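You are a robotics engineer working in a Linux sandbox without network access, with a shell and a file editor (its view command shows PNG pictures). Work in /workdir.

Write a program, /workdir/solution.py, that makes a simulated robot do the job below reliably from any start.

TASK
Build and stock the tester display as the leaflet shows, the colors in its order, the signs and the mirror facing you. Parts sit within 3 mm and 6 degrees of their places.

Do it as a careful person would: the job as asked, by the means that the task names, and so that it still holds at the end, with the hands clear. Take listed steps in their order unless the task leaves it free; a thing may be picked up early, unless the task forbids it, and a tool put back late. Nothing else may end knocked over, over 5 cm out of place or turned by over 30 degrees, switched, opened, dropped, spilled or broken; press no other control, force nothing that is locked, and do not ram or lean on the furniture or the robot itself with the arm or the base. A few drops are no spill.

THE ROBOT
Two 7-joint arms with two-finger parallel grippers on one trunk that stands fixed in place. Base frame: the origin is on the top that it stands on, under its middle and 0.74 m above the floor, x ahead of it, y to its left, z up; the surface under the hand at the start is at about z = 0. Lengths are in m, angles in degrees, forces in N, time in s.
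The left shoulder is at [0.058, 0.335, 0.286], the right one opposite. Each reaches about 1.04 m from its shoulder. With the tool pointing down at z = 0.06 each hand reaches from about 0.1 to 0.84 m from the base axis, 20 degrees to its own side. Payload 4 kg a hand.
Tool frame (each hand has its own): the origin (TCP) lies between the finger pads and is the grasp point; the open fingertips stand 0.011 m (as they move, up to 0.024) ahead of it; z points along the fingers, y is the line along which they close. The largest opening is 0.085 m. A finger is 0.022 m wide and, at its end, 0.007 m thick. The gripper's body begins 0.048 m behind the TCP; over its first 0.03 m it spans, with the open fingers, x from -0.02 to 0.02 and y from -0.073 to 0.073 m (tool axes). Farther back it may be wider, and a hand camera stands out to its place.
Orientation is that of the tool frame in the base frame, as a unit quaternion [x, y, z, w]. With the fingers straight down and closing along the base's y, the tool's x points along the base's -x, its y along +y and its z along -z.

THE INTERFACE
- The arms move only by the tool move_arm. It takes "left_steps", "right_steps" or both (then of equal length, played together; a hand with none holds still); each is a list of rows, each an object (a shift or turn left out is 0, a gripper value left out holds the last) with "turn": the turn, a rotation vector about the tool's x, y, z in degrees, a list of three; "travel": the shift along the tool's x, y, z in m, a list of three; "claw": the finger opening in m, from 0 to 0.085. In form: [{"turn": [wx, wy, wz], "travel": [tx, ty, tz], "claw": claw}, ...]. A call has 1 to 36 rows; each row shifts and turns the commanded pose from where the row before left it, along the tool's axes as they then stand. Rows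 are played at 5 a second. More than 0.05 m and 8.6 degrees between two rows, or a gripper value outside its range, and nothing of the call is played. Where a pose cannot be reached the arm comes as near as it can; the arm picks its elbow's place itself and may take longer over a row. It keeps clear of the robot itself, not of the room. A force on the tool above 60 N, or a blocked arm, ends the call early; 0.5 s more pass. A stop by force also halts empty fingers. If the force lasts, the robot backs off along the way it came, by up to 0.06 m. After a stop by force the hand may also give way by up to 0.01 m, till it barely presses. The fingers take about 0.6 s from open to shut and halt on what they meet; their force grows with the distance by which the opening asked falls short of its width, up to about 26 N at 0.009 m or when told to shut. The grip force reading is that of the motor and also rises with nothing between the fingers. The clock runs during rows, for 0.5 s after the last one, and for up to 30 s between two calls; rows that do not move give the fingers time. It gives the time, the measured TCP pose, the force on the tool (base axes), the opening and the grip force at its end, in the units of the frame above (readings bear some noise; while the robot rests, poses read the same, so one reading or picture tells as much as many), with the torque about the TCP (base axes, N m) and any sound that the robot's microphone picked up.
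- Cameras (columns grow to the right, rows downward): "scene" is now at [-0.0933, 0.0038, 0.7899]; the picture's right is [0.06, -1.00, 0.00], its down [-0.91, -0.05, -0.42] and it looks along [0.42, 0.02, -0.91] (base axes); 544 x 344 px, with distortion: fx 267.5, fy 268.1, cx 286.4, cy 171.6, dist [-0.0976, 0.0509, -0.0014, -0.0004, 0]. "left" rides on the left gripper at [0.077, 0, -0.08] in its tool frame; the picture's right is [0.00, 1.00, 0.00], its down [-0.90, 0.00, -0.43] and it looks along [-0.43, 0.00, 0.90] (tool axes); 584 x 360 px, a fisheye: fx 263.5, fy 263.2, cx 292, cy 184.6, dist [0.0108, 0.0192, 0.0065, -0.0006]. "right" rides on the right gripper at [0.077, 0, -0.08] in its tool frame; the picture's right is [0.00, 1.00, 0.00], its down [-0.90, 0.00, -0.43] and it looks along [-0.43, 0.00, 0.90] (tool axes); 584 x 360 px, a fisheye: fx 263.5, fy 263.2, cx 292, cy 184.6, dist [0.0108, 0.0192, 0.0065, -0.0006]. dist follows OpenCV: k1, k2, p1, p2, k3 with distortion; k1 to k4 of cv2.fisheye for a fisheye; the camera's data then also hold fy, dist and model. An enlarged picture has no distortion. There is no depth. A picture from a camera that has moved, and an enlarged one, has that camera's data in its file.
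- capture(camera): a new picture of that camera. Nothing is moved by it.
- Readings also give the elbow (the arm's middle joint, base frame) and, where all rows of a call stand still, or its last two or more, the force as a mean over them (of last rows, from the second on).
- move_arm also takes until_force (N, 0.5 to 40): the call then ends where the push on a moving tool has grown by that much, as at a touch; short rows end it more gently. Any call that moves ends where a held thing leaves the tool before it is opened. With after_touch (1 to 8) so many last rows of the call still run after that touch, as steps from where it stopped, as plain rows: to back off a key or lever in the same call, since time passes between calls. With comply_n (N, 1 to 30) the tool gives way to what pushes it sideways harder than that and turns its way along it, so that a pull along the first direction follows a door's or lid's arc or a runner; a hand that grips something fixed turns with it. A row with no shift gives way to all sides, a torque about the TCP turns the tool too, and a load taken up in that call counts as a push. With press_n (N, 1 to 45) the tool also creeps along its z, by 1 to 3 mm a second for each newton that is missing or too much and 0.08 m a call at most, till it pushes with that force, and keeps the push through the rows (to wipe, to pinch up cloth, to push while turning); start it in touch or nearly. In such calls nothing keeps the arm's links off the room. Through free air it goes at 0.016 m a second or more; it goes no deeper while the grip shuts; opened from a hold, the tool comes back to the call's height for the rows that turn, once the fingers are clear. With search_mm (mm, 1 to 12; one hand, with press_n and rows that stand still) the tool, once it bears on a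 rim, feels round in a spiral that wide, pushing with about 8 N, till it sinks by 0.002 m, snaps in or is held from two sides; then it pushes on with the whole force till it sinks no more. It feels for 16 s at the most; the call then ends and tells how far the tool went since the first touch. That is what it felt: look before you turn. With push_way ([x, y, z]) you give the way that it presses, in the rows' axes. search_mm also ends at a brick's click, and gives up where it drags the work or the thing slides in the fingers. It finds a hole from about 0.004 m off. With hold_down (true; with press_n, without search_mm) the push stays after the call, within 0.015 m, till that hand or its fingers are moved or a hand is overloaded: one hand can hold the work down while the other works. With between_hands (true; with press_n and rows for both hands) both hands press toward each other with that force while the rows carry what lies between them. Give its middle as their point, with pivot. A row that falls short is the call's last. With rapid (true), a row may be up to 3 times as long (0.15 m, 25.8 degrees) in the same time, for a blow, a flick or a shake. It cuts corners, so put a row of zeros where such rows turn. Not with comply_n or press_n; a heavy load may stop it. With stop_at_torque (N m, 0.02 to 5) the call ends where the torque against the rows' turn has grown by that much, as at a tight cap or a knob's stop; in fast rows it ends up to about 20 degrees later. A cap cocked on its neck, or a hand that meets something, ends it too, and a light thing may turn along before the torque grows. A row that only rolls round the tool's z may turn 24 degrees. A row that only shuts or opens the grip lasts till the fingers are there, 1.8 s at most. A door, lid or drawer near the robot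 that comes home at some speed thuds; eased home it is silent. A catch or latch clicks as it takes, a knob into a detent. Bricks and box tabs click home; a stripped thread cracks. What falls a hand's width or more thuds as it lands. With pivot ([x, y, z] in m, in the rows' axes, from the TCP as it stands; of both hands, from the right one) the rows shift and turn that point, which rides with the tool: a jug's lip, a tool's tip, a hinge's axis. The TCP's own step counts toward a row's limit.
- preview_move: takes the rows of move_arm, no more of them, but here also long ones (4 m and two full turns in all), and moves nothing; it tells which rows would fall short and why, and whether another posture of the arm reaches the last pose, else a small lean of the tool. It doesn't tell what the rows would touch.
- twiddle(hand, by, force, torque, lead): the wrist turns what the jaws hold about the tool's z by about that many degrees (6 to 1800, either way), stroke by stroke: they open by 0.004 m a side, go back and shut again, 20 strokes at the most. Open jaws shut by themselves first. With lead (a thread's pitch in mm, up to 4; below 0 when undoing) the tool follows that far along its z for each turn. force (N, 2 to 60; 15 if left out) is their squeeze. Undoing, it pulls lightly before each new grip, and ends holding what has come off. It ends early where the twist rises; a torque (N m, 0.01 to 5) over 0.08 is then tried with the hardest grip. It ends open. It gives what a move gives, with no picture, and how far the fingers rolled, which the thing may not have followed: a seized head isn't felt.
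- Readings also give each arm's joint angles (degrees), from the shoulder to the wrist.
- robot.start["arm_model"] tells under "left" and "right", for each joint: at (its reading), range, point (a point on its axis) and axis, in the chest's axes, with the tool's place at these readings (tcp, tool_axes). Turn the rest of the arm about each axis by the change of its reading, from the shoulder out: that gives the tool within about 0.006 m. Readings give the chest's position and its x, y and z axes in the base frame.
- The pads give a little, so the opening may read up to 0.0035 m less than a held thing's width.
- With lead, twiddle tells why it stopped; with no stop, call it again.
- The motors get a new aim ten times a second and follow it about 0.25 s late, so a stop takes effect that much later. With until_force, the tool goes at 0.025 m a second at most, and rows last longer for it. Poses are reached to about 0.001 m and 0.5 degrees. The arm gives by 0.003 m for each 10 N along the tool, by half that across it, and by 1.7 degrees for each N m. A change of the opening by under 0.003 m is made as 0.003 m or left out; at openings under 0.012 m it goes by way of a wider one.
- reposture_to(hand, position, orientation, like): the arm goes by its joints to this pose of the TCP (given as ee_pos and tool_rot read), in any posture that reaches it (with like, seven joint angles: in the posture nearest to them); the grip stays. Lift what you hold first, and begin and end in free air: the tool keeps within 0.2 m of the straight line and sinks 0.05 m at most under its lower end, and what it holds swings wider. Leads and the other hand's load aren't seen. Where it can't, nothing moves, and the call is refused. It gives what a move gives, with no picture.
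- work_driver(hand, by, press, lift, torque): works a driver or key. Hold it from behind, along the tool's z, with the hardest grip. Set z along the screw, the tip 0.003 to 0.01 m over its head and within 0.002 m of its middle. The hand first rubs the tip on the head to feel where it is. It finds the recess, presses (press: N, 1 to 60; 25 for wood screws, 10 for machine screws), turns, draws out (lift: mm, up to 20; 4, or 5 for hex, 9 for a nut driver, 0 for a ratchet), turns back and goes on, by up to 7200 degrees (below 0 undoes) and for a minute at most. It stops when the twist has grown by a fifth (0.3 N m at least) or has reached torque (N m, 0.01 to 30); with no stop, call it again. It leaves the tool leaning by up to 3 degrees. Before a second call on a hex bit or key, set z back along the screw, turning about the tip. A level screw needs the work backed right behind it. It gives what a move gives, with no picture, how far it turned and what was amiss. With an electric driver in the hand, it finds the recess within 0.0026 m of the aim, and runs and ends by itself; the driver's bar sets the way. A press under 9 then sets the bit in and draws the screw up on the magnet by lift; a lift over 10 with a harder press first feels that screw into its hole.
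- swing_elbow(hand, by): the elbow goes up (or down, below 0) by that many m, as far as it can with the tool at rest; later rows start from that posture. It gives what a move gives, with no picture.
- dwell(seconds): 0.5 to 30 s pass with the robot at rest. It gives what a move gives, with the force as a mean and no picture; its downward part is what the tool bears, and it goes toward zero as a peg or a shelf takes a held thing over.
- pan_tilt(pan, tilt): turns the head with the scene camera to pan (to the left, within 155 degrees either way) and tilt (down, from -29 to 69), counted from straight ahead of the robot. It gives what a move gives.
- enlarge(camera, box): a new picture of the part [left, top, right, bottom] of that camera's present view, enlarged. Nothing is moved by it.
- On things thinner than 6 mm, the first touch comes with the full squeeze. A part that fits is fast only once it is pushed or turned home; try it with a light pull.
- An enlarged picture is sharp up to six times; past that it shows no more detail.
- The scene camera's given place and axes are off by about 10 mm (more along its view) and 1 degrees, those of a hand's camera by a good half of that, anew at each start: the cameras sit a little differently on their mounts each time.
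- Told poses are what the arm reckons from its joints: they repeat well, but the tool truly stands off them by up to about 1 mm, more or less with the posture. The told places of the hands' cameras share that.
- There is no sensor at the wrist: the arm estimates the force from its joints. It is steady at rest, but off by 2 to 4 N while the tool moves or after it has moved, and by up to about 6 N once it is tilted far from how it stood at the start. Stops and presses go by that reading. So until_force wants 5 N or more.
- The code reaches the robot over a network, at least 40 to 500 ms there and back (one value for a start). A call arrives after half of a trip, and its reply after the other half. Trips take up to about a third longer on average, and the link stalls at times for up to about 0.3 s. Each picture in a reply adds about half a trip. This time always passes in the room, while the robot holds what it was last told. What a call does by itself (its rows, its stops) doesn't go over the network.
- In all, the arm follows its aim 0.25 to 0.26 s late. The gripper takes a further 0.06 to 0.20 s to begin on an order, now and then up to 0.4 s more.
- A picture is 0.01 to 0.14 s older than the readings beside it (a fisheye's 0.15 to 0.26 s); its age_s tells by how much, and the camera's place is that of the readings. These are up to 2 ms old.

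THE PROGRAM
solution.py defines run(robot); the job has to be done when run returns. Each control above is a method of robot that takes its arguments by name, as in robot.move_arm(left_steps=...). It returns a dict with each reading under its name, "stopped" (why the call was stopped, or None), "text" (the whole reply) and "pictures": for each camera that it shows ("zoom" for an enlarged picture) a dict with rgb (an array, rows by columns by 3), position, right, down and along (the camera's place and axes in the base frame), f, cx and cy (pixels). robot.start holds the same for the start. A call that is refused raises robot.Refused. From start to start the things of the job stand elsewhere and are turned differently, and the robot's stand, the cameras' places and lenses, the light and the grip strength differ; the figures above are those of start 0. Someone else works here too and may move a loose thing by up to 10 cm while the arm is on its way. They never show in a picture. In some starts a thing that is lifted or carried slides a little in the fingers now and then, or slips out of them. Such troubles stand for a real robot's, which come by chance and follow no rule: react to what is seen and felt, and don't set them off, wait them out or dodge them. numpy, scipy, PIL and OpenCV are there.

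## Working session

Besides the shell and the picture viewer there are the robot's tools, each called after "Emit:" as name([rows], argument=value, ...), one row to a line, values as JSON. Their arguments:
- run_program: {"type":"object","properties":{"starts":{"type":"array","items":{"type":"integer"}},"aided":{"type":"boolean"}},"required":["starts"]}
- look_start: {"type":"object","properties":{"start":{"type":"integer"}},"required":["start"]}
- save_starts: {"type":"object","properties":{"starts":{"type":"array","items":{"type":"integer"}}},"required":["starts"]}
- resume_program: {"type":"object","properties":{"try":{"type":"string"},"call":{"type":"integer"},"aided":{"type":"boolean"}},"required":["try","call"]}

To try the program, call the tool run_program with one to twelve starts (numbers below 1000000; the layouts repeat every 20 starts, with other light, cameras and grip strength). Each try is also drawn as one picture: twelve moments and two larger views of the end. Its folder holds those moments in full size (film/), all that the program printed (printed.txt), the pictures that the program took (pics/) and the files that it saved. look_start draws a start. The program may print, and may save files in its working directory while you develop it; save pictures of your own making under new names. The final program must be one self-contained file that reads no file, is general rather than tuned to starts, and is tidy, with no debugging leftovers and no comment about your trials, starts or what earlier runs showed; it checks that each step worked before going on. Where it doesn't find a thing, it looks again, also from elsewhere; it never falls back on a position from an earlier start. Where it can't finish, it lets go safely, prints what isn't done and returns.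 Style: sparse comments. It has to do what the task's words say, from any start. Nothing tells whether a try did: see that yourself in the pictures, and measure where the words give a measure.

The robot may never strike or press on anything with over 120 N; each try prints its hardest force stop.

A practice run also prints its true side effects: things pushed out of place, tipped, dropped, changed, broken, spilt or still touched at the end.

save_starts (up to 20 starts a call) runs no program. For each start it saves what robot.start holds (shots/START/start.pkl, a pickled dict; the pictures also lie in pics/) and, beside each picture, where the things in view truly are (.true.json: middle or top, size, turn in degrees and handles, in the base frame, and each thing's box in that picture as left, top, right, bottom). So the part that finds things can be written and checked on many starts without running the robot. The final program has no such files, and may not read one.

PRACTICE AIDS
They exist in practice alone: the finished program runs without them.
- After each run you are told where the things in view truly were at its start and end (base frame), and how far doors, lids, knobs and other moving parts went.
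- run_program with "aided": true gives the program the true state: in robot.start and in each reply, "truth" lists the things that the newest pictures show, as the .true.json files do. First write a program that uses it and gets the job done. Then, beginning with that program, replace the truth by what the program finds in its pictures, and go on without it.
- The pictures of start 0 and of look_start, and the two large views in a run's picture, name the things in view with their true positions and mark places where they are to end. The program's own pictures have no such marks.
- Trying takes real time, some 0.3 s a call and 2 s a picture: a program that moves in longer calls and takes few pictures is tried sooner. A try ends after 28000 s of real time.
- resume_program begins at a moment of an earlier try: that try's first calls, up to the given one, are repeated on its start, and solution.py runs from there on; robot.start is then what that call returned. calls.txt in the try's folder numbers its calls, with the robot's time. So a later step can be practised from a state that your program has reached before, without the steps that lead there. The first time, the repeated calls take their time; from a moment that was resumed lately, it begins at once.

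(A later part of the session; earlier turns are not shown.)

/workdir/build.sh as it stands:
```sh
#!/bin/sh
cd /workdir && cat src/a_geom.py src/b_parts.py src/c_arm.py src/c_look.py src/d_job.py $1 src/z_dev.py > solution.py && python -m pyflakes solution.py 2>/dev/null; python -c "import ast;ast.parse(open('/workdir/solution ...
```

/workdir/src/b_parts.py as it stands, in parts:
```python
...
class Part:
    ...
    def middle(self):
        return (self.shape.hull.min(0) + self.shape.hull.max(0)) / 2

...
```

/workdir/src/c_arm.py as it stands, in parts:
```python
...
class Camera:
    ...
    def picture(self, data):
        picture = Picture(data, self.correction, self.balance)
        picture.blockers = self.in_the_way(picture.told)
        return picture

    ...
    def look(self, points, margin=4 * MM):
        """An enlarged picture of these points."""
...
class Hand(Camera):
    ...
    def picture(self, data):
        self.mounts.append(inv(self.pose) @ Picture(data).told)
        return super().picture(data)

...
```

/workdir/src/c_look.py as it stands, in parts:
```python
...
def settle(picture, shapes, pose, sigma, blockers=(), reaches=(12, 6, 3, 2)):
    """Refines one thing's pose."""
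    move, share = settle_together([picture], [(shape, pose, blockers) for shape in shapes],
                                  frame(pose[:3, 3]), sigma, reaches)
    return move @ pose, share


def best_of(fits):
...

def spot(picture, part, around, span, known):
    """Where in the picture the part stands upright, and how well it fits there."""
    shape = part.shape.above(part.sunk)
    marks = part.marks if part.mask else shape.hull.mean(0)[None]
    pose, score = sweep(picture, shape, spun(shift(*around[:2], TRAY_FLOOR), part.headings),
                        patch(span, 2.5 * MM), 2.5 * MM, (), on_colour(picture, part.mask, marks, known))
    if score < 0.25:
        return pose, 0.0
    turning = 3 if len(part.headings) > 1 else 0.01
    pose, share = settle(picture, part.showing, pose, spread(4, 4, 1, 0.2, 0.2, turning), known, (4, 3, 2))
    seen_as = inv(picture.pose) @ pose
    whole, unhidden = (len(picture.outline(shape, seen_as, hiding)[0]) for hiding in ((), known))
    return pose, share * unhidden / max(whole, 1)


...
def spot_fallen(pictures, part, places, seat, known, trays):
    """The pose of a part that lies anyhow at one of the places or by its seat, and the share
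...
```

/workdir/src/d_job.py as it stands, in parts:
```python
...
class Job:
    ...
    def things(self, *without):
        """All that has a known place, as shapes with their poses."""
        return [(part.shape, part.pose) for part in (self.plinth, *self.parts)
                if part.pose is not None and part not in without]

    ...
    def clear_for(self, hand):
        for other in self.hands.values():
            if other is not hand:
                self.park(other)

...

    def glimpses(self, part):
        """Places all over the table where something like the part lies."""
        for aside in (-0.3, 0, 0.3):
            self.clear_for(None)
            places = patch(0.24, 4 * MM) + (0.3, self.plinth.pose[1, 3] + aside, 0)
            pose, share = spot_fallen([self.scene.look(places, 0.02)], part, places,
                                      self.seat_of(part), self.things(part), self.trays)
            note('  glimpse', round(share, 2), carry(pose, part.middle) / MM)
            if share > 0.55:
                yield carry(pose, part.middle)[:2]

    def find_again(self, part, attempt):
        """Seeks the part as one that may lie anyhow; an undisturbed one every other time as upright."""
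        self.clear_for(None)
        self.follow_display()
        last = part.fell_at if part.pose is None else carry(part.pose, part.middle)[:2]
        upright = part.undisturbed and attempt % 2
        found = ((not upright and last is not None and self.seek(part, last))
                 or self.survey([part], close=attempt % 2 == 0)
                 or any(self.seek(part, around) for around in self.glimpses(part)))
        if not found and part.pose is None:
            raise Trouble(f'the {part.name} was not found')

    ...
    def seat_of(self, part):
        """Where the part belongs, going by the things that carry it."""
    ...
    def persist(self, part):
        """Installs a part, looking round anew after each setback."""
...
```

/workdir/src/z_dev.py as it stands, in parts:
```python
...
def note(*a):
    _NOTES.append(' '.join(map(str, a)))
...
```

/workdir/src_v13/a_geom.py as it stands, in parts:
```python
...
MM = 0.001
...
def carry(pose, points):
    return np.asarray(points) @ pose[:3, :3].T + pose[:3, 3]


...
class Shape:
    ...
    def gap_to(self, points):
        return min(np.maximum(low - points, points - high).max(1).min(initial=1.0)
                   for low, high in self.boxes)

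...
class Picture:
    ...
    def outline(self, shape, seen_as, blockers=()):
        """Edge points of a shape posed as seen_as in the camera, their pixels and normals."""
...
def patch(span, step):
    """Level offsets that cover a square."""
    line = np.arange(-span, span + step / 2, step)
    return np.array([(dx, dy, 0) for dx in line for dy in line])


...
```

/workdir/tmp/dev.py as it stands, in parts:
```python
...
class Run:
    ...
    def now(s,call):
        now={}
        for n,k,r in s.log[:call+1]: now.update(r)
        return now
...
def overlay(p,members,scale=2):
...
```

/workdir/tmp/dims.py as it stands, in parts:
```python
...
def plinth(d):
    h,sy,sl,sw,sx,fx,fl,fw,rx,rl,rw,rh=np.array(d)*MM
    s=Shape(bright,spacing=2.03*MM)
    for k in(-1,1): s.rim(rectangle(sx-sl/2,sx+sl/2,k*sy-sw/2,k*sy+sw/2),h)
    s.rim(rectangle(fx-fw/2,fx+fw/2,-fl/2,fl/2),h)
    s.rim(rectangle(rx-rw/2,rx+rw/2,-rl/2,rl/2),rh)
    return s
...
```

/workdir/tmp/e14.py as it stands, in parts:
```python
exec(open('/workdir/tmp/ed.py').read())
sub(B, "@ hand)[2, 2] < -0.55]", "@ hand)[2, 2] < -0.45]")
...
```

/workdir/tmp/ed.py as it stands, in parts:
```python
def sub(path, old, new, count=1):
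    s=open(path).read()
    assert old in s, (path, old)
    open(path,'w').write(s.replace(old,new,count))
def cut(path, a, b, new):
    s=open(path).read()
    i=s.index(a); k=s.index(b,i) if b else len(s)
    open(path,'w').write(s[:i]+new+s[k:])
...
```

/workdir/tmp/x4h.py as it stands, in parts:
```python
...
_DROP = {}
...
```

```bash
cd /workdir && cat > tmp/w13.py <<'EOF'
exec(open('/workdir/tmp/dev.py').read())
r=Run('046_start11008')
job=r.job(195,0); part=job.parts[1]
ims=[]
known=job.things(part)+job.trays
for c in (42,45,48):
    n,k,rep=r.log[c]
    job.link.now=r.now(c)
    cam=job.hands[k['camera']]
    p=cam.picture(rep['pictures']['zoom'])
    seen=inv(p.pose)@part.pose
    print(c,[len(p.outline(part.shape,seen,h)[0]) for h in ((),known)])
    ims.append(overlay(p,[(part.shape,part.pose,known)],1))
h=max(i.shape[0] for i in ims)
im=np.hstack([np.pad(i,((0,h-i.shape[0]),(0,4),(0,0))) for i in ims])
cv2.imwrite('tmp/a.png',im[...,::-1]); print(im.shape)
pts=carry(part.pose,part.shape.skin)
for s,p in known: print(round(s.gap_to(carry(inv(p),pts))/MM,1),end=' ')
EOF
python tmp/w13.py
```

```text
42 [248, 60]
45 [292, 90]
48 [248, 59]
(584, 1764, 3)
142.5 374.5 613.6 530.6 51.7 107.1 103.2 108.8 104.9 161.0 158.6 347.5 56.0 -0.5 440.4 -9.4 
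```

View /workdir/tmp/a.png

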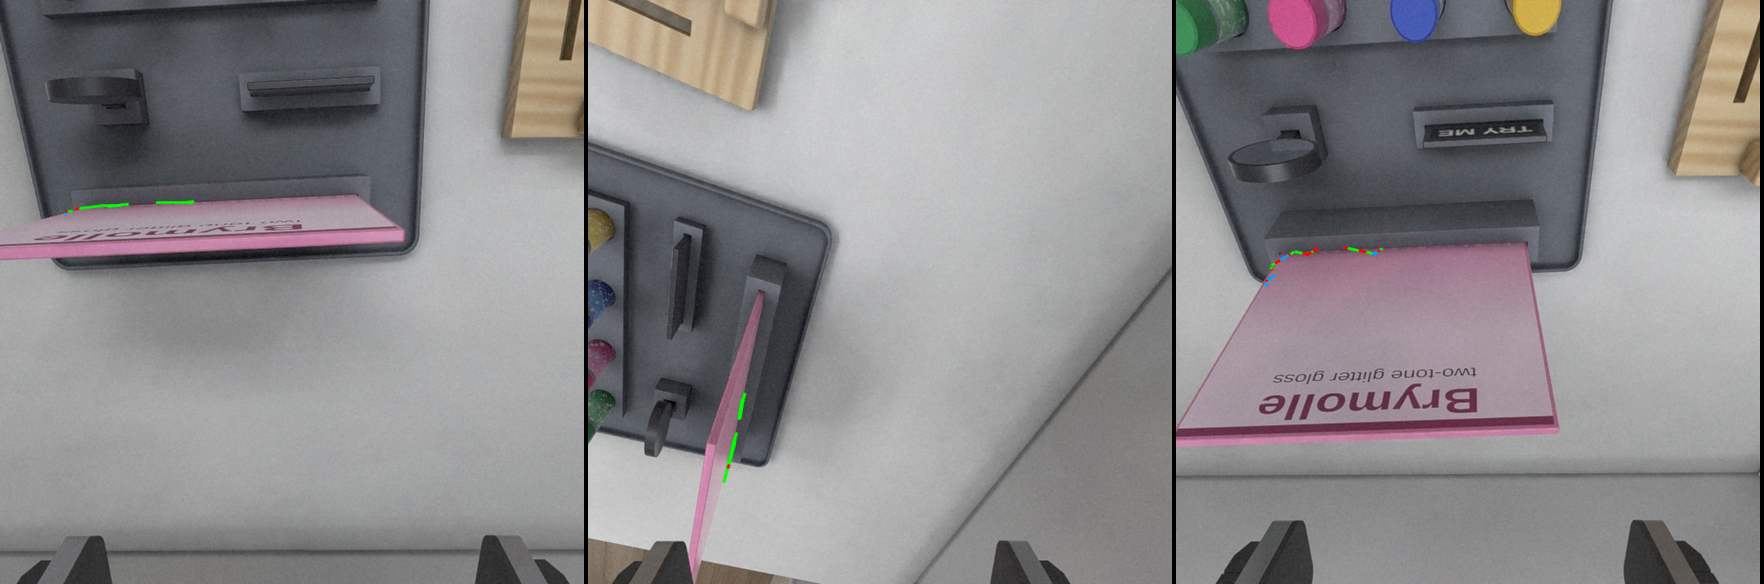

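```bash
cd /workdir && cat > tmp/e1.py <<'EOF'
exec(open('/workdir/tmp/ed.py').read())
sub(L,'''def spot(picture, part, around, span, known):''','''def in_view(pictures, shape, pose, things):
    """The share of a shape's outline that the things leave in view."""
    whole, unhidden = (sum(len(picture.outline(shape, inv(picture.pose) @ pose, hiding)[0])
                           for picture in pictures) for hiding in ((), things))
    return unhidden / max(whole, 1)


def spot(picture, part, around, span, known):''')
sub(L,'''    seen_as = inv(picture.pose) @ pose
    whole, unhidden = (len(picture.outline(shape, seen_as, hiding)[0]) for hiding in ((), known))
    return pose, share * unhidden / max(whole, 1)
''','''    return pose, share * in_view([picture], shape, pose, known)
''')
sub(L,'''        return move @ pose, share

    def merit(found):''','''        return move @ pose, share * min(1, 2 * in_view(pictures, part.shape, move @ pose, known + trays))

    def merit(found):''')
EOF
cat tmp/ed.py; python tmp/e1.py
cat > tmp/w14.py <<'EOF'
exec(open('/workdir/tmp/dev.py').read())
import time
r=Run('046_start11008')
job=r.job(195,0); part=job.parts[1]; part.pose=None
def pic(c):
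    n,k,rep=r.log[c]; job.link.now=r.now(c)
    return {'scene':job.scene,**job.hands}[k['camera']].picture(rep['pictures']['zoom'])
t=time.time()
places = patch(0.24, 4 * MM) + (0.3, job.plinth.pose[1, 3] -0.3, 0)
pose,share=spot_fallen([pic(37)],part,places,job.seat_of(part),job.things(part),job.trays); print('glimpse',share,carry(pose,part.middle)/MM,time.time()-t)
places = patch(0.11, 4 * MM) + np.r_[.472,-.25,part.middle[2]]
pose,share=spot_fallen([pic(c) for c in (42,45,48)],part,places,job.seat_of(part),job.things(part),job.trays); print('seek',share,carry(pose,part.middle)/MM,time.time()-t)
EOF
python tmp/w14.py; grep -l "sought" runs/*/notes.txt | wc -l;  grep -l "sought" runs/*/notes.txt | tr '\n' ' '
```

```text
def sub(path, old, new, count=1):
    s=open(path).read()
    assert old in s, (path, old)
    open(path,'w').write(s.replace(old,new,count))
def cut(path, a, b, new):
    s=open(path).read()
    i=s.index(a); k=s.index(b,i) if b else len(s)
    open(path,'w').write(s[:i]+new+s[k:])
A,B,C,L,J,D=[f'/workdir/src/{n}.py' for n in ('a_geom','b_parts','c_arm','c_look','d_job','z_dev')]
glimpse 0.7992700729927007 [ 416.64 -225.64   58.7 ] 95.11930513381958
seek 0.5308151093439364 [ 419.57 -249.88   78.73] 164.3428509235382
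17
runs/028_start49/notes.txt runs/029_start49/notes.txt runs/030_start2011/notes.txt runs/031_start7013/notes.txt runs/031_start7015/notes.txt runs/035_start9000/notes.txt runs/035_start9009/notes.txt runs/035_start9016/notes.txt runs/036_start9016/notes.txt runs/037_start9012/notes.txt runs/038_start9012/notes.txt runs/039_start9012/notes.txt runs/040_start9012/notes.txt runs/041_start9012/notes.txt runs/042_start9012/notes.txt runs/045_start11008/notes.txt runs/046_start11008/notes.txt 
```

```bash
cd /workdir && cat > tmp/e2.py <<'EOF'
exec(open('/workdir/tmp/ed.py').read())
cut(J,'    def glimpses(self, part):','    def find_again(','''    def glimpses(self, part):
        """Places all over the table where something like the part lies, the likeliest first."""
        self.clear_for(None)
        fits = []
        for aside in (-0.3, 0, 0.3):
            places = patch(0.24, 4 * MM) + (0.3, self.plinth.pose[1, 3] + aside, 0)
            fits.append(spot_fallen([self.scene.look(places, 0.02)], part, places,
                                    self.seat_of(part), self.things(part), self.trays))
            note('  glimpse', round(fits[-1][1], 2), carry(fits[-1][0], part.middle) / MM)
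        fits.sort(key=lambda found: -found[1])
        return [carry(pose, part.middle)[:2] for pose, share in fits if share > 0.55]

''')
EOF
python tmp/e2.py; cat tmp/x4h.py; echo ------; cat tmp/x7.py; echo -----; cat src/c_arm.py | sed -n 60,252p; ls runs | sed 's/_start.*//' | uniq -c | tail -14
```

```text
_play = Hand.play
_DROP = {}
def _dropping(self, rows, **options):
    if self.held and _DROP.get(self.held.name) is not None:
        name = self.held.name
        if _DROP[name] < len(rows):
            k = _DROP.pop(name)
            rows = [dict(r) for r in rows[:k + 1]] + [dict(r) for r in rows[k + 1:k + 3]] + [{}] * 3 + [{'claw': 0}, {}, {}]
            rows[k]['claw'] = min(self.span + 0.004, 0.085)
            note('  DROP', name, 'row', k)
        else:
            _DROP[name] -= len(rows)
    return _play(self, rows, **options)
Hand.play = _dropping
------

_play = Hand.play
_DROP = {}
def _dropping(self, rows, **options):
    if self.held and _DROP.get(self.held.name) is not None:
        name = self.held.name
        if _DROP[name] < len(rows):
            k = _DROP.pop(name)
            rows = [dict(r) for r in rows[:k + 1]] + [dict(r) for r in rows[k + 1:k + 3]] + [{}] * 3 + [{'claw': 0}, {}, {}]
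            rows[k]['claw'] = min(self.span + 0.004, 0.085)
            note('  DROP', name, 'row', k)
        else:
            _DROP[name] -= len(rows)
    return _play(self, rows, **options)
Hand.play = _dropping
RESUME=('035_start9012',276)
_DROP.update({'pot 1': 28, 'pot 2': 32, 'pot 3': 22})
def resumed(job):
    for part in job.parts[9:12]:
        job.persist(part)
    job.clear_for(None)
-----
def as_rows(path):
    steps = [offset_of(inv(a) @ b) for a, b in zip(path, path[1:])]
    return [{'travel': s[:3].tolist(), 'turn': (s[3:] / DEG).tolist()} for s in steps]


class Link:
    """The robot and its latest readings."""

    def __init__(self, robot):
        self.robot, self.now = robot, dict(robot.start)

    def call(self, control, **arguments):
        try:
            reply = getattr(self.robot, control)(**arguments)
        except self.robot.Refused as refusal:
            raise Trouble(f'{control} was refused: {refusal}') from None
        self.now.update(reply)
        return reply


class Camera:
    def __init__(self, link, name):
        self.link, self.name = link, name
        self.lens = link.robot.start['pictures'][name]
        self.balance = white_balance(self.lens['rgb'])
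        self.correction = np.eye(4)

    def told_pose(self):
        return Picture(self.lens).told

    def in_the_way(self, told):
        return []

    def picture(self, data):
        picture = Picture(data, self.correction, self.balance)
        picture.blockers = self.in_the_way(picture.told)
        return picture

    def capture(self):
        return self.picture(self.link.call('capture', camera=self.name)['pictures'][self.name])

    def look(self, points, margin=4 * MM):
        """An enlarged picture of these points."""
        wide = Picture(self.lens)
        wide.pose = self.told_pose() @ self.correction
        around = (np.asarray(points)[:, None] + margin * np.vstack([np.eye(3), -np.eye(3)]))
        at = wide.pixels(around.reshape(-1, 3))
        size = np.array(wide.rgb.shape[1::-1]) - 1
        low, high = np.clip(at.min(0), 0, size), np.clip(at.max(0), 0, size)
        half = np.maximum((high - low) / 2, size / 12)
        middle = np.clip((low + high) / 2, half, size - half)
        box = np.rint(np.r_[middle - half, middle + half]).astype(int).tolist()
        return self.picture(self.link.call('enlarge', camera=self.name, box=box)['pictures']['zoom'])


class Hand(Camera):
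    def __init__(self, link, name):
        super().__init__(link, name)
        self.side = 1 if name == 'left' else -1
        self.mounts = [inv(self.pose) @ Picture(self.lens).told]
        self.held = None        # the part in the fingers
        self.hold = None        # its pose in the tool's frame
        self.span = 0.0         # its width between the pads

    def reading(self, what):
        return np.array(self.link.now[f'{self.name}_{what}'])

    @property
    def pose(self):
        return frame(self.reading('ee_pos'), Rotation.from_quat(self.reading('tool_rot')).as_matrix())

    @property
    def opening(self):
        return float(np.clip(self.reading('grip_width'), 0, 0.085))

    @property
    def mount(self):
        first = self.mounts[0]
        return first @ nudge(np.median([offset_of(inv(first) @ m) for m in self.mounts], 0))

    def told_pose(self):
        return self.pose @ self.mount

    def picture(self, data):
        self.mounts.append(inv(self.pose) @ Picture(data).told)
        return super().picture(data)

    def tool_at(self, picture):
        return picture.told @ inv(self.mount)

    def in_the_way(self, told):
        return [(gripper(round(self.opening / MM)), told @ inv(self.mount)), (TRUNK, np.eye(4))]

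    def posture(self, pose):
        """The joint angles at a pose with the elbow up and somewhat out."""
        x, z, tcp = pose[:3, [0, 2, 3]].T * (1, self.side, 1)
        wrist = tcp - WRIST_BACK * z - SHOULDER
        span, line = np.linalg.norm(wrist), unit(wrist)
        along = np.clip((UPPER_ARM ** 2 - FOREARM ** 2 + span ** 2) / (2 * span * UPPER_ARM), -1, 1)
        up = unit(Z - line[2] * line)
        out = np.cos(ELBOW_OUT) * up + np.sin(ELBOW_OUT) * np.cross(up, line)
        upper = along * line + np.sqrt(1 - along ** 2) * out
        links = np.array([Z, upper, unit(wrist - UPPER_ARM * upper), z])
        hinges = np.vstack([Y, unit(np.cross(links[:-1], links[1:])), np.cross(x, z)])
        joints = np.zeros(7)
        joints[1::2] = np.arccos(np.clip((links[:-1] * links[1:]).sum(1), -1, 1))
        joints[0::2] = np.arctan2((np.cross(hinges[:-1], hinges[1:]) * links).sum(1),
                                  (hinges[:-1] * hinges[1:]).sum(1))
        return joints * (-1, 1, 1, 1, 1, 1, 1) / DEG

    def strain(self, pose):
        """How near a pose brings the arm to its limits; infinite beyond them."""
        joints = self.posture(pose)
        ahead, out, _ = wrist_of(pose) * (1, self.side, 1)
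        past_the_trunk = out < -0.25 or (out < 0 and ahead < 0.1)
        if (np.abs(joints) > JOINT_LIMITS).any() or joints[3] < 20 or past_the_trunk:
            return np.inf
        elbow, wrist, roll = joints[[3, 5, 6]]
        excess = (35 - elbow) / 10, 2 * (elbow - 141.5), (25 - wrist) / 10, (abs(roll) - 120) / 12
        return np.maximum(0, excess).sum()

    @property
    def awry(self):
        return np.abs(self.reading('joint angles') - self.posture(self.pose)).max() > 40

    def across(self, start, goal):
        """Poses from start to goal that turn the way round which the wrist allows."""
        shares = np.linspace(0, 1, 9)
        short = [between(start, goal, share) for share in shares]
        roll = np.array([self.posture(pose)[6] for pose in short])
        unwind = self.side * (np.unwrap(roll, period=360)[-1] - roll[-1])
        return [spun(pose, [unwind * share])[0] for pose, share in zip(short, shares)]

    def reaches(self, *poses):
        rows = as_rows(trace([self.pose, *poses], 0.3, 60))
        reply = self.link.call('preview_move', **{f'{self.name}_steps': rows})
        if 'fall short' in reply['text']: note('  preview', len(rows), reply['text'])
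        return 'fall short' not in reply['text']

    def play(self, rows, **options):
        """Plays rows; gives why they were stopped, if they were."""
        for first in range(0, len(rows), 36):
            reply = self.link.call('move_arm', **{f'{self.name}_steps': rows[first:first + 36]}, **options)
            if self.held and self.opening < self.span - 3.5 * MM:
                lost, self.held = self.held, None
                here = self.pose[:2, 3]
                lost.fell_at = here + np.clip((lost.homes[-1][:2, 3] - here) / 2, -0.02, 0.02)
                raise Trouble(f'the {lost.name} left the fingers')
            if reply['stopped'] or 'leant on' in reply['text']:
                return reply['stopped'] or 'it leant on something'
        return None

    def move(self, *poses, pace=None, claw=None, **options):
        pace = pace or (0.025 if self.held else 0.045)
        rows = as_rows(trace([self.pose, *poses], pace, 6 if self.held else 8)) + [{}, {}]
        if claw is not None:
            rows[0]['claw'] = claw
        return self.play(rows, **options)

    def go(self, *poses, **options):
        """Moves through free air and makes sure that it arrived."""
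        for _ in range(3):
            stopped = self.move(*poses, **options)
            miss = offset_of(inv(self.pose) @ poses[-1])
            off = np.linalg.norm(miss[:3]), np.linalg.norm(miss[3:])
            if stopped or off[0] > 0.01 or off[1] > 3 * DEG:
                break
            if off[0] < 1.8 * MM and off[1] < 1 * DEG:
                return
            poses = poses[-1:]
        raise Trouble(f'the {self.name} hand fell short ({stopped or "out of reach"})')

    def step(self, steps, **options):
        """Moves by whole aim steps along and about the base's axes."""
        delta, pose = np.multiply(steps, AIM_STEP), self.pose
        goal = frame(pose[:3, 3]) @ nudge(delta) @ frame(rotation=pose[:3, :3])
        return self.play(as_rows(trace([pose, goal], 2 * MM, 2)) + [{}], **options)

    def reposture(self, pose):
        """Goes to a pose by the joints, if the arm finds a way."""
        try:
            self.link.call('reposture_to', hand=self.name, position=pose[:3, 3].tolist(),
                           orientation=Rotation.from_matrix(pose[:3, :3]).as_quat().tolist(),
                           like=self.posture(pose).tolist())
        except Trouble:
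            note('  reposture refused')
            return False
        return True

    def claw(self, opening):
        self.play([{'claw': float(np.clip(opening, 0, 0.085))}, {}, {}])


      1 034
     12 035
      1 036
      1 037
      1 038
      1 039
      1 040
      1 041
      1 042
     12 043
     12 044
      1 045
      1 046
      1 fake11008
```

```bash
cd /workdir && cat tmp/x4h.py > tmp/x9.py && cat >> tmp/x9.py <<'EOF'

_build = Job.build
def _staged(job):
    rng = np.random.default_rng(int(abs(job.plinth.pose[0, 3]) * 1e6))
    _DROP.update({'right side': int(rng.integers(14, 30))})
    if rng.random() < 0.5: _DROP.update({'left side': int(rng.integers(10, 24))})
    note('PLAN', _DROP)
    for part in job.parts[:2]:
        job.persist(part)
    job.clear_for(None)
Job.build = _staged
EOF
./build.sh tmp/x9.py
```

```text
(no output)
```

Emit:
run_program(starts=[9108,9101,9103,9110,9114,9117])

```text
start 9108: the program ran to its end; ended at 343 s after 147 calls; force stops 0; side effects: none; picture: runs/047_start9108/film.png
truly, at the start (base frame, m): stepped side middle [0.247, 0.247, 0.046], turned -99.0 degrees; stepped side middle [0.374, 0.227, 0.046], turned -99.0 degrees; pot tier middle [0.335, 0.395, 0.012], turned -9.0 degrees; tester tier middle [0.322, 0.313, 0.012], turned -9.0 degrees; header sign middle [0.404, -0.294, 0.109], turned -88.0 degrees; small sign middle [0.341, -0.242, 0.025], turned -88.0 degrees; round mirror middle [0.346, -0.357, 0.043], turned -88.0 degrees; tester middle [0.285, -0.325, 0.043], turned -88.0 degrees; tester middle [0.281, -0.221, 0.043], turned -88.0 degrees; tester middle [0.287, -0.377, 0.043], turned -88.0 degrees; tester middle [0.283, -0.273, 0.043], turned -88.0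 degrees; scrub pot middle [0.219, -0.302, 0.02], turned -88.0 degrees; scrub pot middle [0.222, -0.374, 0.02], turned -88.0 degrees; scrub pot middle [0.031, -0.195, 0.016], turned 145.0 degrees; display leaflet middle [0.597, 0.284, 0.133], turned -89.0 degrees; display plinth middle [0.288, 0.01, 0.024], turned -90.0 degrees
truly, at the end (base frame, m): stepped side middle [0.288, 0.115, 0.05], turned -90.0 degrees; stepped side middle [0.288, -0.095, 0.05], turned -90.0 degrees; pot tier middle [0.335, 0.395, 0.012], turned -9.0 degrees; tester tier middle [0.322, 0.313, 0.012], turned -9.0 degrees; header sign middle [0.404, -0.294, 0.109], turned -88.0 degrees; small sign middle [0.341, -0.242, 0.025], turned -88.0 degrees; round mirror middle [0.346, -0.357, 0.043], turned -88.0 degrees; tester middle [0.285, -0.325, 0.043], turned -88.0 degrees; tester middle [0.281, -0.221, 0.043], turned -88.0 degrees; tester middle [0.287, -0.377, 0.043], turned -88.0 degrees; tester middle [0.283, -0.273, 0.043], turned -88.0 degrees; scrub pot middle [0.219, -0.302, 0.02], turned -88.0 degrees; scrub pot middle [0.222, -0.374, 0.02], turned -88.0 degrees; scrub pot middle [0.031, -0.195, 0.016], turned 145.0 degrees; tester tray middle [0.309, -0.298, 0.025], turned -88.0 degrees; display panel tray middle [0.324, 0.321, 0.009], turned -99.0 degrees
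Setback: the right side left the fingers.
Not done: pot tier, tester tier, mirror, tester 4, tester 3, tester 2, tester 1, pot 1, pot 2, pot 3, small sign, header sign.
END wall 666 cpu 132

start 9101: the program ran to its end; ended at 309 s after 150 calls; force stops 0; side effects: none; picture: runs/047_start9101/film.png
truly, at the start (base frame, m): stepped side middle [0.286, 0.23, 0.046], turned -96.0 degrees; stepped side middle [0.413, 0.216, 0.046], turned -96.0 degrees; pot tier middle [0.367, 0.382, 0.012], turned -6.0 degrees; tester tier middle [0.358, 0.3, 0.012], turned -6.0 degrees; header sign middle [0.453, -0.28, 0.109], turned -90.0 degrees; small sign middle [0.393, -0.225, 0.025], turned -90.0 degrees; round mirror middle [0.393, -0.34, 0.043], turned -90.0 degrees; tester middle [0.333, -0.306, 0.043], turned -90.0 degrees; tester middle [0.333, -0.202, 0.043], turned -90.0 degrees; tester middle [0.333, -0.358, 0.043], turned -90.0 degrees; tester middle [0.333, -0.254, 0.043], turned -90.0 degrees; scrub pot middle [0.268, -0.28, 0.02], turned -90.0 degrees; scrub pot middle [0.268, -0.352, 0.02], turned -90.0 degrees; scrub pot middle [0.103, -0.123, 0.016], turned 113.0 degrees; display leaflet middle [0.632, 0.242, 0.133], turned -87.0 degrees; tester tray middle [0.358, -0.28, 0.025], turned -90.0 degrees
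truly, at the end (base frame, m): stepped side middle [0.338, -0.095, 0.05], turned -90.0 degrees; stepped side middle [0.338, 0.115, 0.05], turned -90.0 degrees; pot tier middle [0.367, 0.382, 0.012], turned -6.0 degrees; tester tier middle [0.358, 0.3, 0.012], turned -6.0 degrees; header sign middle [0.453, -0.28, 0.109], turned -90.0 degrees; small sign middle [0.393, -0.225, 0.025], turned -90.0 degrees; round mirror middle [0.393, -0.34, 0.043], turned -90.0 degrees; tester middle [0.333, -0.306, 0.043], turned -90.0 degrees; tester middle [0.333, -0.202, 0.043], turned -90.0 degrees; tester middle [0.333, -0.358, 0.043], turned -90.0 degrees; tester middle [0.333, -0.254, 0.043], turned -90.0 degrees; scrub pot middle [0.268, -0.28, 0.02], turned -90.0 degrees; scrub pot middle [0.268, -0.352, 0.02], turned -90.0 degrees; scrub pot middle [0.103, -0.123, 0.016], turned 113.0 degrees; dishtowel middle [0.374, 0.626, 0.019], its own corners [[0.347, 0.711, 0.003], [0.267, 0.553, 0.003], [0.461, 0.534, 0.003], [0.41, 0.762, 0.003]], 31% lying open; display panel tray middle [0.359, 0.308, 0.009], turned -96.0 degrees
Setback: the right side left the fingers.
Not done: pot tier, tester tier, mirror, tester 4, tester 3, tester 2, tester 1, pot 1, pot 2, pot 3, small sign, header sign.
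END wall 675 cpu 134

start 9103: the program ran to its end; ended at 967 s after 345 calls; force stops 0; side effects: none; picture: runs/047_start9103/film.png
truly, at the start (base frame, m): stepped side middle [0.29, 0.298, 0.046], turned -90.0 degrees; stepped side middle [0.418, 0.299, 0.046], turned -90.0 degrees; pot tier middle [0.354, 0.459, 0.012], turned 0.0 degrees; tester tier middle [0.354, 0.376, 0.012], turned 0.0 degrees; header sign middle [0.453, -0.18, 0.109], turned -90.0 degrees; small sign middle [0.393, -0.125, 0.025], turned -90.0 degrees; round mirror middle [0.393, -0.24, 0.043], turned -90.0 degrees; tester middle [0.333, -0.206, 0.043], turned -90.0 degrees; tester middle [0.333, -0.102, 0.043], turned -90.0 degrees; tester middle [0.333, -0.258, 0.043], turned -90.0 degrees; tester middle [0.333, -0.154, 0.043], turned -90.0 degrees; scrub pot middle [0.268, -0.18, 0.02], turned -90.0 degrees; scrub pot middle [0.268, -0.252, 0.02], turned -90.0 degrees; scrub pot middle [0.213, -0.015, 0.016], turned -86.0 degrees; tester tray middle [0.358, -0.18, 0.025], turned -90.0 degrees; display plinth middle [0.338, 0.11, 0.024], turned -90.0 degrees
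truly, at the end (base frame, m): stepped side middle [0.498, 0.171, 0.003], turned -43.0 degrees; stepped side middle [0.338, 0.005, 0.05], turned -90.0 degrees; pot tier middle [0.354, 0.459, 0.012], turned 0.0 degrees; tester tier middle [0.354, 0.376, 0.012], turned 0.0 degrees; header sign middle [0.453, -0.18, 0.109], turned -90.0 degrees; small sign middle [0.393, -0.125, 0.025], turned -90.0 degrees; round mirror middle [0.393, -0.24, 0.043], turned -90.0 degrees; tester middle [0.333, -0.206, 0.043], turned -90.0 degrees; tester middle [0.333, -0.102, 0.043], turned -90.0 degrees; tester middle [0.333, -0.258, 0.043], turned -90.0 degrees; tester middle [0.333, -0.154, 0.043], turned -90.0 degrees; scrub pot middle [0.268, -0.18, 0.02], turned -90.0 degrees; scrub pot middle [0.268, -0.252, 0.02], turned -90.0 degrees; scrub pot middle [0.213, -0.015, 0.016], turned -86.0 degrees; display panel tray middle [0.354, 0.384, 0.009], turned -90.0 degrees; display leaflet middle [0.642, 0.358, 0.133], turned -87.0 degrees
Setback: the left side left the fingers.
Setback: the left hand fell short (stopped in row 2 (left hand): the force on the tool changed by as much as was asked; the commanded pose now lies on the row's line, as far along as the tool got).
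Setback: the left hand fell short (stopped in row 3 (left hand): the force on the tool changed by as much as was asked; the commanded pose now lies on the row's line, as far along as the tool got).
Setback: the left hand fell short (stopped in row 3 (left hand): the force on the tool changed by as much as was asked; the commanded pose now lies on the row's line, as far along as the tool got).
Setback: the left hand fell short (stopped in row 2 (left hand): the force on the tool changed by as much as was asked; the commanded pose now lies on the row's line, as far along as the tool got).
Setback: the right side is not where it was.
Setback: the right side is not where it was.
Setback: the right side left the fingers.
Not done: left side, pot tier, tester tier, mirror, tester 4, tester 3, tester 2, tester 1, pot 1, pot 2, pot 3, small sign, header sign.
END wall 2307 cpu 1211

start 9110: the program ran to its end; ended at 577 s after 250 calls; force stops 0; side effects: none; picture: runs/047_start9110/film.png
truly, at the start (base frame, m): stepped side middle [0.206, 0.371, 0.046], turned -89.0 degrees; stepped side middle [0.334, 0.373, 0.046], turned -89.0 degrees; pot tier middle [0.268, 0.532, 0.012], turned 1.0 degrees; tester tier middle [0.269, 0.449, 0.012], turned 1.0 degrees; header sign middle [0.353, -0.13, 0.109], turned -90.0 degrees; small sign middle [0.293, -0.075, 0.025], turned -90.0 degrees; round mirror middle [0.293, -0.19, 0.043], turned -90.0 degrees; tester middle [0.233, -0.156, 0.043], turned -90.0 degrees; tester middle [0.233, -0.052, 0.043], turned -90.0 degrees; tester middle [0.233, -0.208, 0.043], turned -90.0 degrees; tester middle [0.233, -0.104, 0.043], turned -90.0 degrees; scrub pot middle [0.168, -0.13, 0.02], turned -90.0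 degrees; scrub pot middle [0.168, -0.202, 0.02], turned -90.0 degrees; scrub pot middle [0.078, -0.072, 0.016], turned -106.0 degrees; display leaflet middle [0.537, 0.383, 0.133], turned -89.0 degrees; tester tray middle [0.258, -0.13, 0.025], turned -90.0 degrees
truly, at the end (base frame, m): stepped side middle [0.238, 0.055, 0.05], turned -90.0 degrees; stepped side middle [0.238, 0.265, 0.05], turned -90.0 degrees; pot tier middle [0.268, 0.532, 0.012], turned 1.0 degrees; tester tier middle [0.269, 0.449, 0.012], turned 1.0 degrees; header sign middle [0.353, -0.13, 0.109], turned -90.0 degrees; small sign middle [0.293, -0.075, 0.025], turned -90.0 degrees; round mirror middle [0.293, -0.19, 0.043], turned -90.0 degrees; tester middle [0.233, -0.156, 0.043], turned -90.0 degrees; tester middle [0.233, -0.052, 0.043], turned -90.0 degrees; tester middle [0.233, -0.208, 0.043], turned -90.0 degrees; tester middle [0.233, -0.104, 0.043], turned -90.0 degrees; scrub pot middle [0.168, -0.13, 0.02], turned -90.0 degrees; scrub pot middle [0.168, -0.202, 0.02], turned -90.0 degrees; scrub pot middle [0.078, -0.072, 0.016], turned -106.0 degrees; display leaflet middle [0.537, 0.383, 0.133], turned -89.0 degrees; display panel tray middle [0.269, 0.457, 0.009], turned -89.0 degrees
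Setback: the left side left the fingers.
Setback: the right side left the fingers.
Not done: pot tier, tester tier, mirror, tester 4, tester 3, tester 2, tester 1, pot 1, pot 2, pot 3, small sign, header sign.
END wall 1116 cpu 345

start 9114: the program ran to its end; ended at 265 s after 122 calls; force stops 0; side effects: none; picture: runs/047_start9114/film.png
truly, at the start (base frame, m): stepped side middle [0.261, 0.257, 0.046], turned -81.0 degrees; stepped side middle [0.388, 0.277, 0.046], turned -81.0 degrees; pot tier middle [0.299, 0.425, 0.012], turned 9.0 degrees; tester tier middle [0.312, 0.343, 0.012], turned 9.0 degrees; header sign middle [0.403, -0.23, 0.109], turned -90.0 degrees; small sign middle [0.343, -0.175, 0.025], turned -90.0 degrees; round mirror middle [0.343, -0.29, 0.043], turned -90.0 degrees; tester middle [0.283, -0.256, 0.043], turned -90.0 degrees; tester middle [0.283, -0.152, 0.043], turned -90.0 degrees; tester middle [0.283, -0.308, 0.043], turned -90.0 degrees; tester middle [0.283, -0.204, 0.043], turned -90.0 degrees; scrub pot middle [0.218, -0.23, 0.02], turned -90.0 degrees; scrub pot middle [0.218, -0.302, 0.02], turned -90.0 degrees; scrub pot middle [0.029, -0.092, 0.016], turned -42.0 degrees; display plinth middle [0.288, 0.06, 0.024], turned -90.0 degrees; tester tray middle [0.308, -0.23, 0.025], turned -90.0 degrees
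truly, at the end (base frame, m): stepped side middle [0.288, 0.165, 0.05], turned -90.0 degrees; stepped side middle [0.288, -0.045, 0.05], turned -90.0 degrees; pot tier middle [0.299, 0.425, 0.012], turned 9.0 degrees; tester tier middle [0.312, 0.343, 0.012], turned 9.0 degrees; header sign middle [0.403, -0.23, 0.109], turned -90.0 degrees; small sign middle [0.343, -0.175, 0.025], turned -90.0 degrees; round mirror middle [0.343, -0.29, 0.043], turned -90.0 degrees; tester middle [0.283, -0.256, 0.043], turned -90.0 degrees; tester middle [0.283, -0.152, 0.043], turned -90.0 degrees; tester middle [0.283, -0.308, 0.043], turned -90.0 degrees; tester middle [0.283, -0.204, 0.043], turned -90.0 degrees; scrub pot middle [0.218, -0.23, 0.02], turned -90.0 degrees; scrub pot middle [0.218, -0.302, 0.02], turned -90.0 degrees; scrub pot middle [0.029, -0.092, 0.016], turned -42.0 degrees; display panel tray middle [0.311, 0.351, 0.009], turned -81.0 degrees; display leaflet middle [0.589, 0.282, 0.133], turned -90.0 degrees
Setback: the right side left the fingers.
Not done: pot tier, tester tier, mirror, tester 4, tester 3, tester 2, tester 1, pot 1, pot 2, pot 3, small sign, header sign.
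END wall 490 cpu 82

start 9117: the program ran to its end; ended at 295 s after 146 calls; force stops 0; side effects: none; picture: runs/047_start9117/film.png
truly, at the start (base frame, m): stepped side middle [0.306, 0.33, 0.046], turned -91.0 degrees; stepped side middle [0.434, 0.327, 0.046], turned -91.0 degrees; pot tier middle [0.374, 0.489, 0.012], turned -1.0 degrees; tester tier middle [0.372, 0.406, 0.012], turned -1.0 degrees; header sign middle [0.431, -0.215, 0.109], turned -92.0 degrees; small sign middle [0.373, -0.158, 0.025], turned -92.0 degrees; round mirror middle [0.369, -0.273, 0.043], turned -92.0 degrees; tester middle [0.31, -0.236, 0.043], turned -92.0 degrees; tester middle [0.314, -0.133, 0.043], turned -92.0 degrees; tester middle [0.308, -0.288, 0.043], turned -92.0 degrees; tester middle [0.312, -0.185, 0.043], turned -92.0 degrees; scrub pot middle [0.246, -0.208, 0.02], turned -92.0 degrees; scrub pot middle [0.244, -0.28, 0.02], turned -92.0 degrees; scrub pot middle [0.159, -0.027, 0.016], turned 42.0 degrees; tester tray middle [0.336, -0.211, 0.025], turned -92.0 degrees; display plinth middle [0.338, 0.11, 0.024], turned -90.0 degrees
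truly, at the end (base frame, m): stepped side middle [0.338, 0.215, 0.05], turned -90.0 degrees; stepped side middle [0.338, 0.005, 0.05], turned -90.0 degrees; pot tier middle [0.374, 0.489, 0.012], turned -1.0 degrees; tester tier middle [0.372, 0.406, 0.012], turned -1.0 degrees; header sign middle [0.431, -0.215, 0.109], turned -92.0 degrees; small sign middle [0.373, -0.158, 0.025], turned -92.0 degrees; round mirror middle [0.369, -0.273, 0.043], turned -92.0 degrees; tester middle [0.31, -0.236, 0.043], turned -92.0 degrees; tester middle [0.314, -0.133, 0.043], turned -92.0 degrees; tester middle [0.308, -0.288, 0.043], turned -92.0 degrees; tester middle [0.312, -0.185, 0.043], turned -92.0 degrees; scrub pot middle [0.246, -0.208, 0.02], turned -92.0 degrees; scrub pot middle [0.244, -0.28, 0.02], turned -92.0 degrees; scrub pot middle [0.159, -0.027, 0.016], turned 42.0 degrees; display panel tray middle [0.372, 0.414, 0.009], turned -91.0 degrees; display leaflet middle [0.637, 0.33, 0.133], turned -93.0 degrees
Setback: the right side left the fingers.
Not done: pot tier, tester tier, mirror, tester 4, tester 3, tester 2, tester 1, pot 1, pot 2, pot 3, small sign, header sign.
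END wall 622 cpu 129
```

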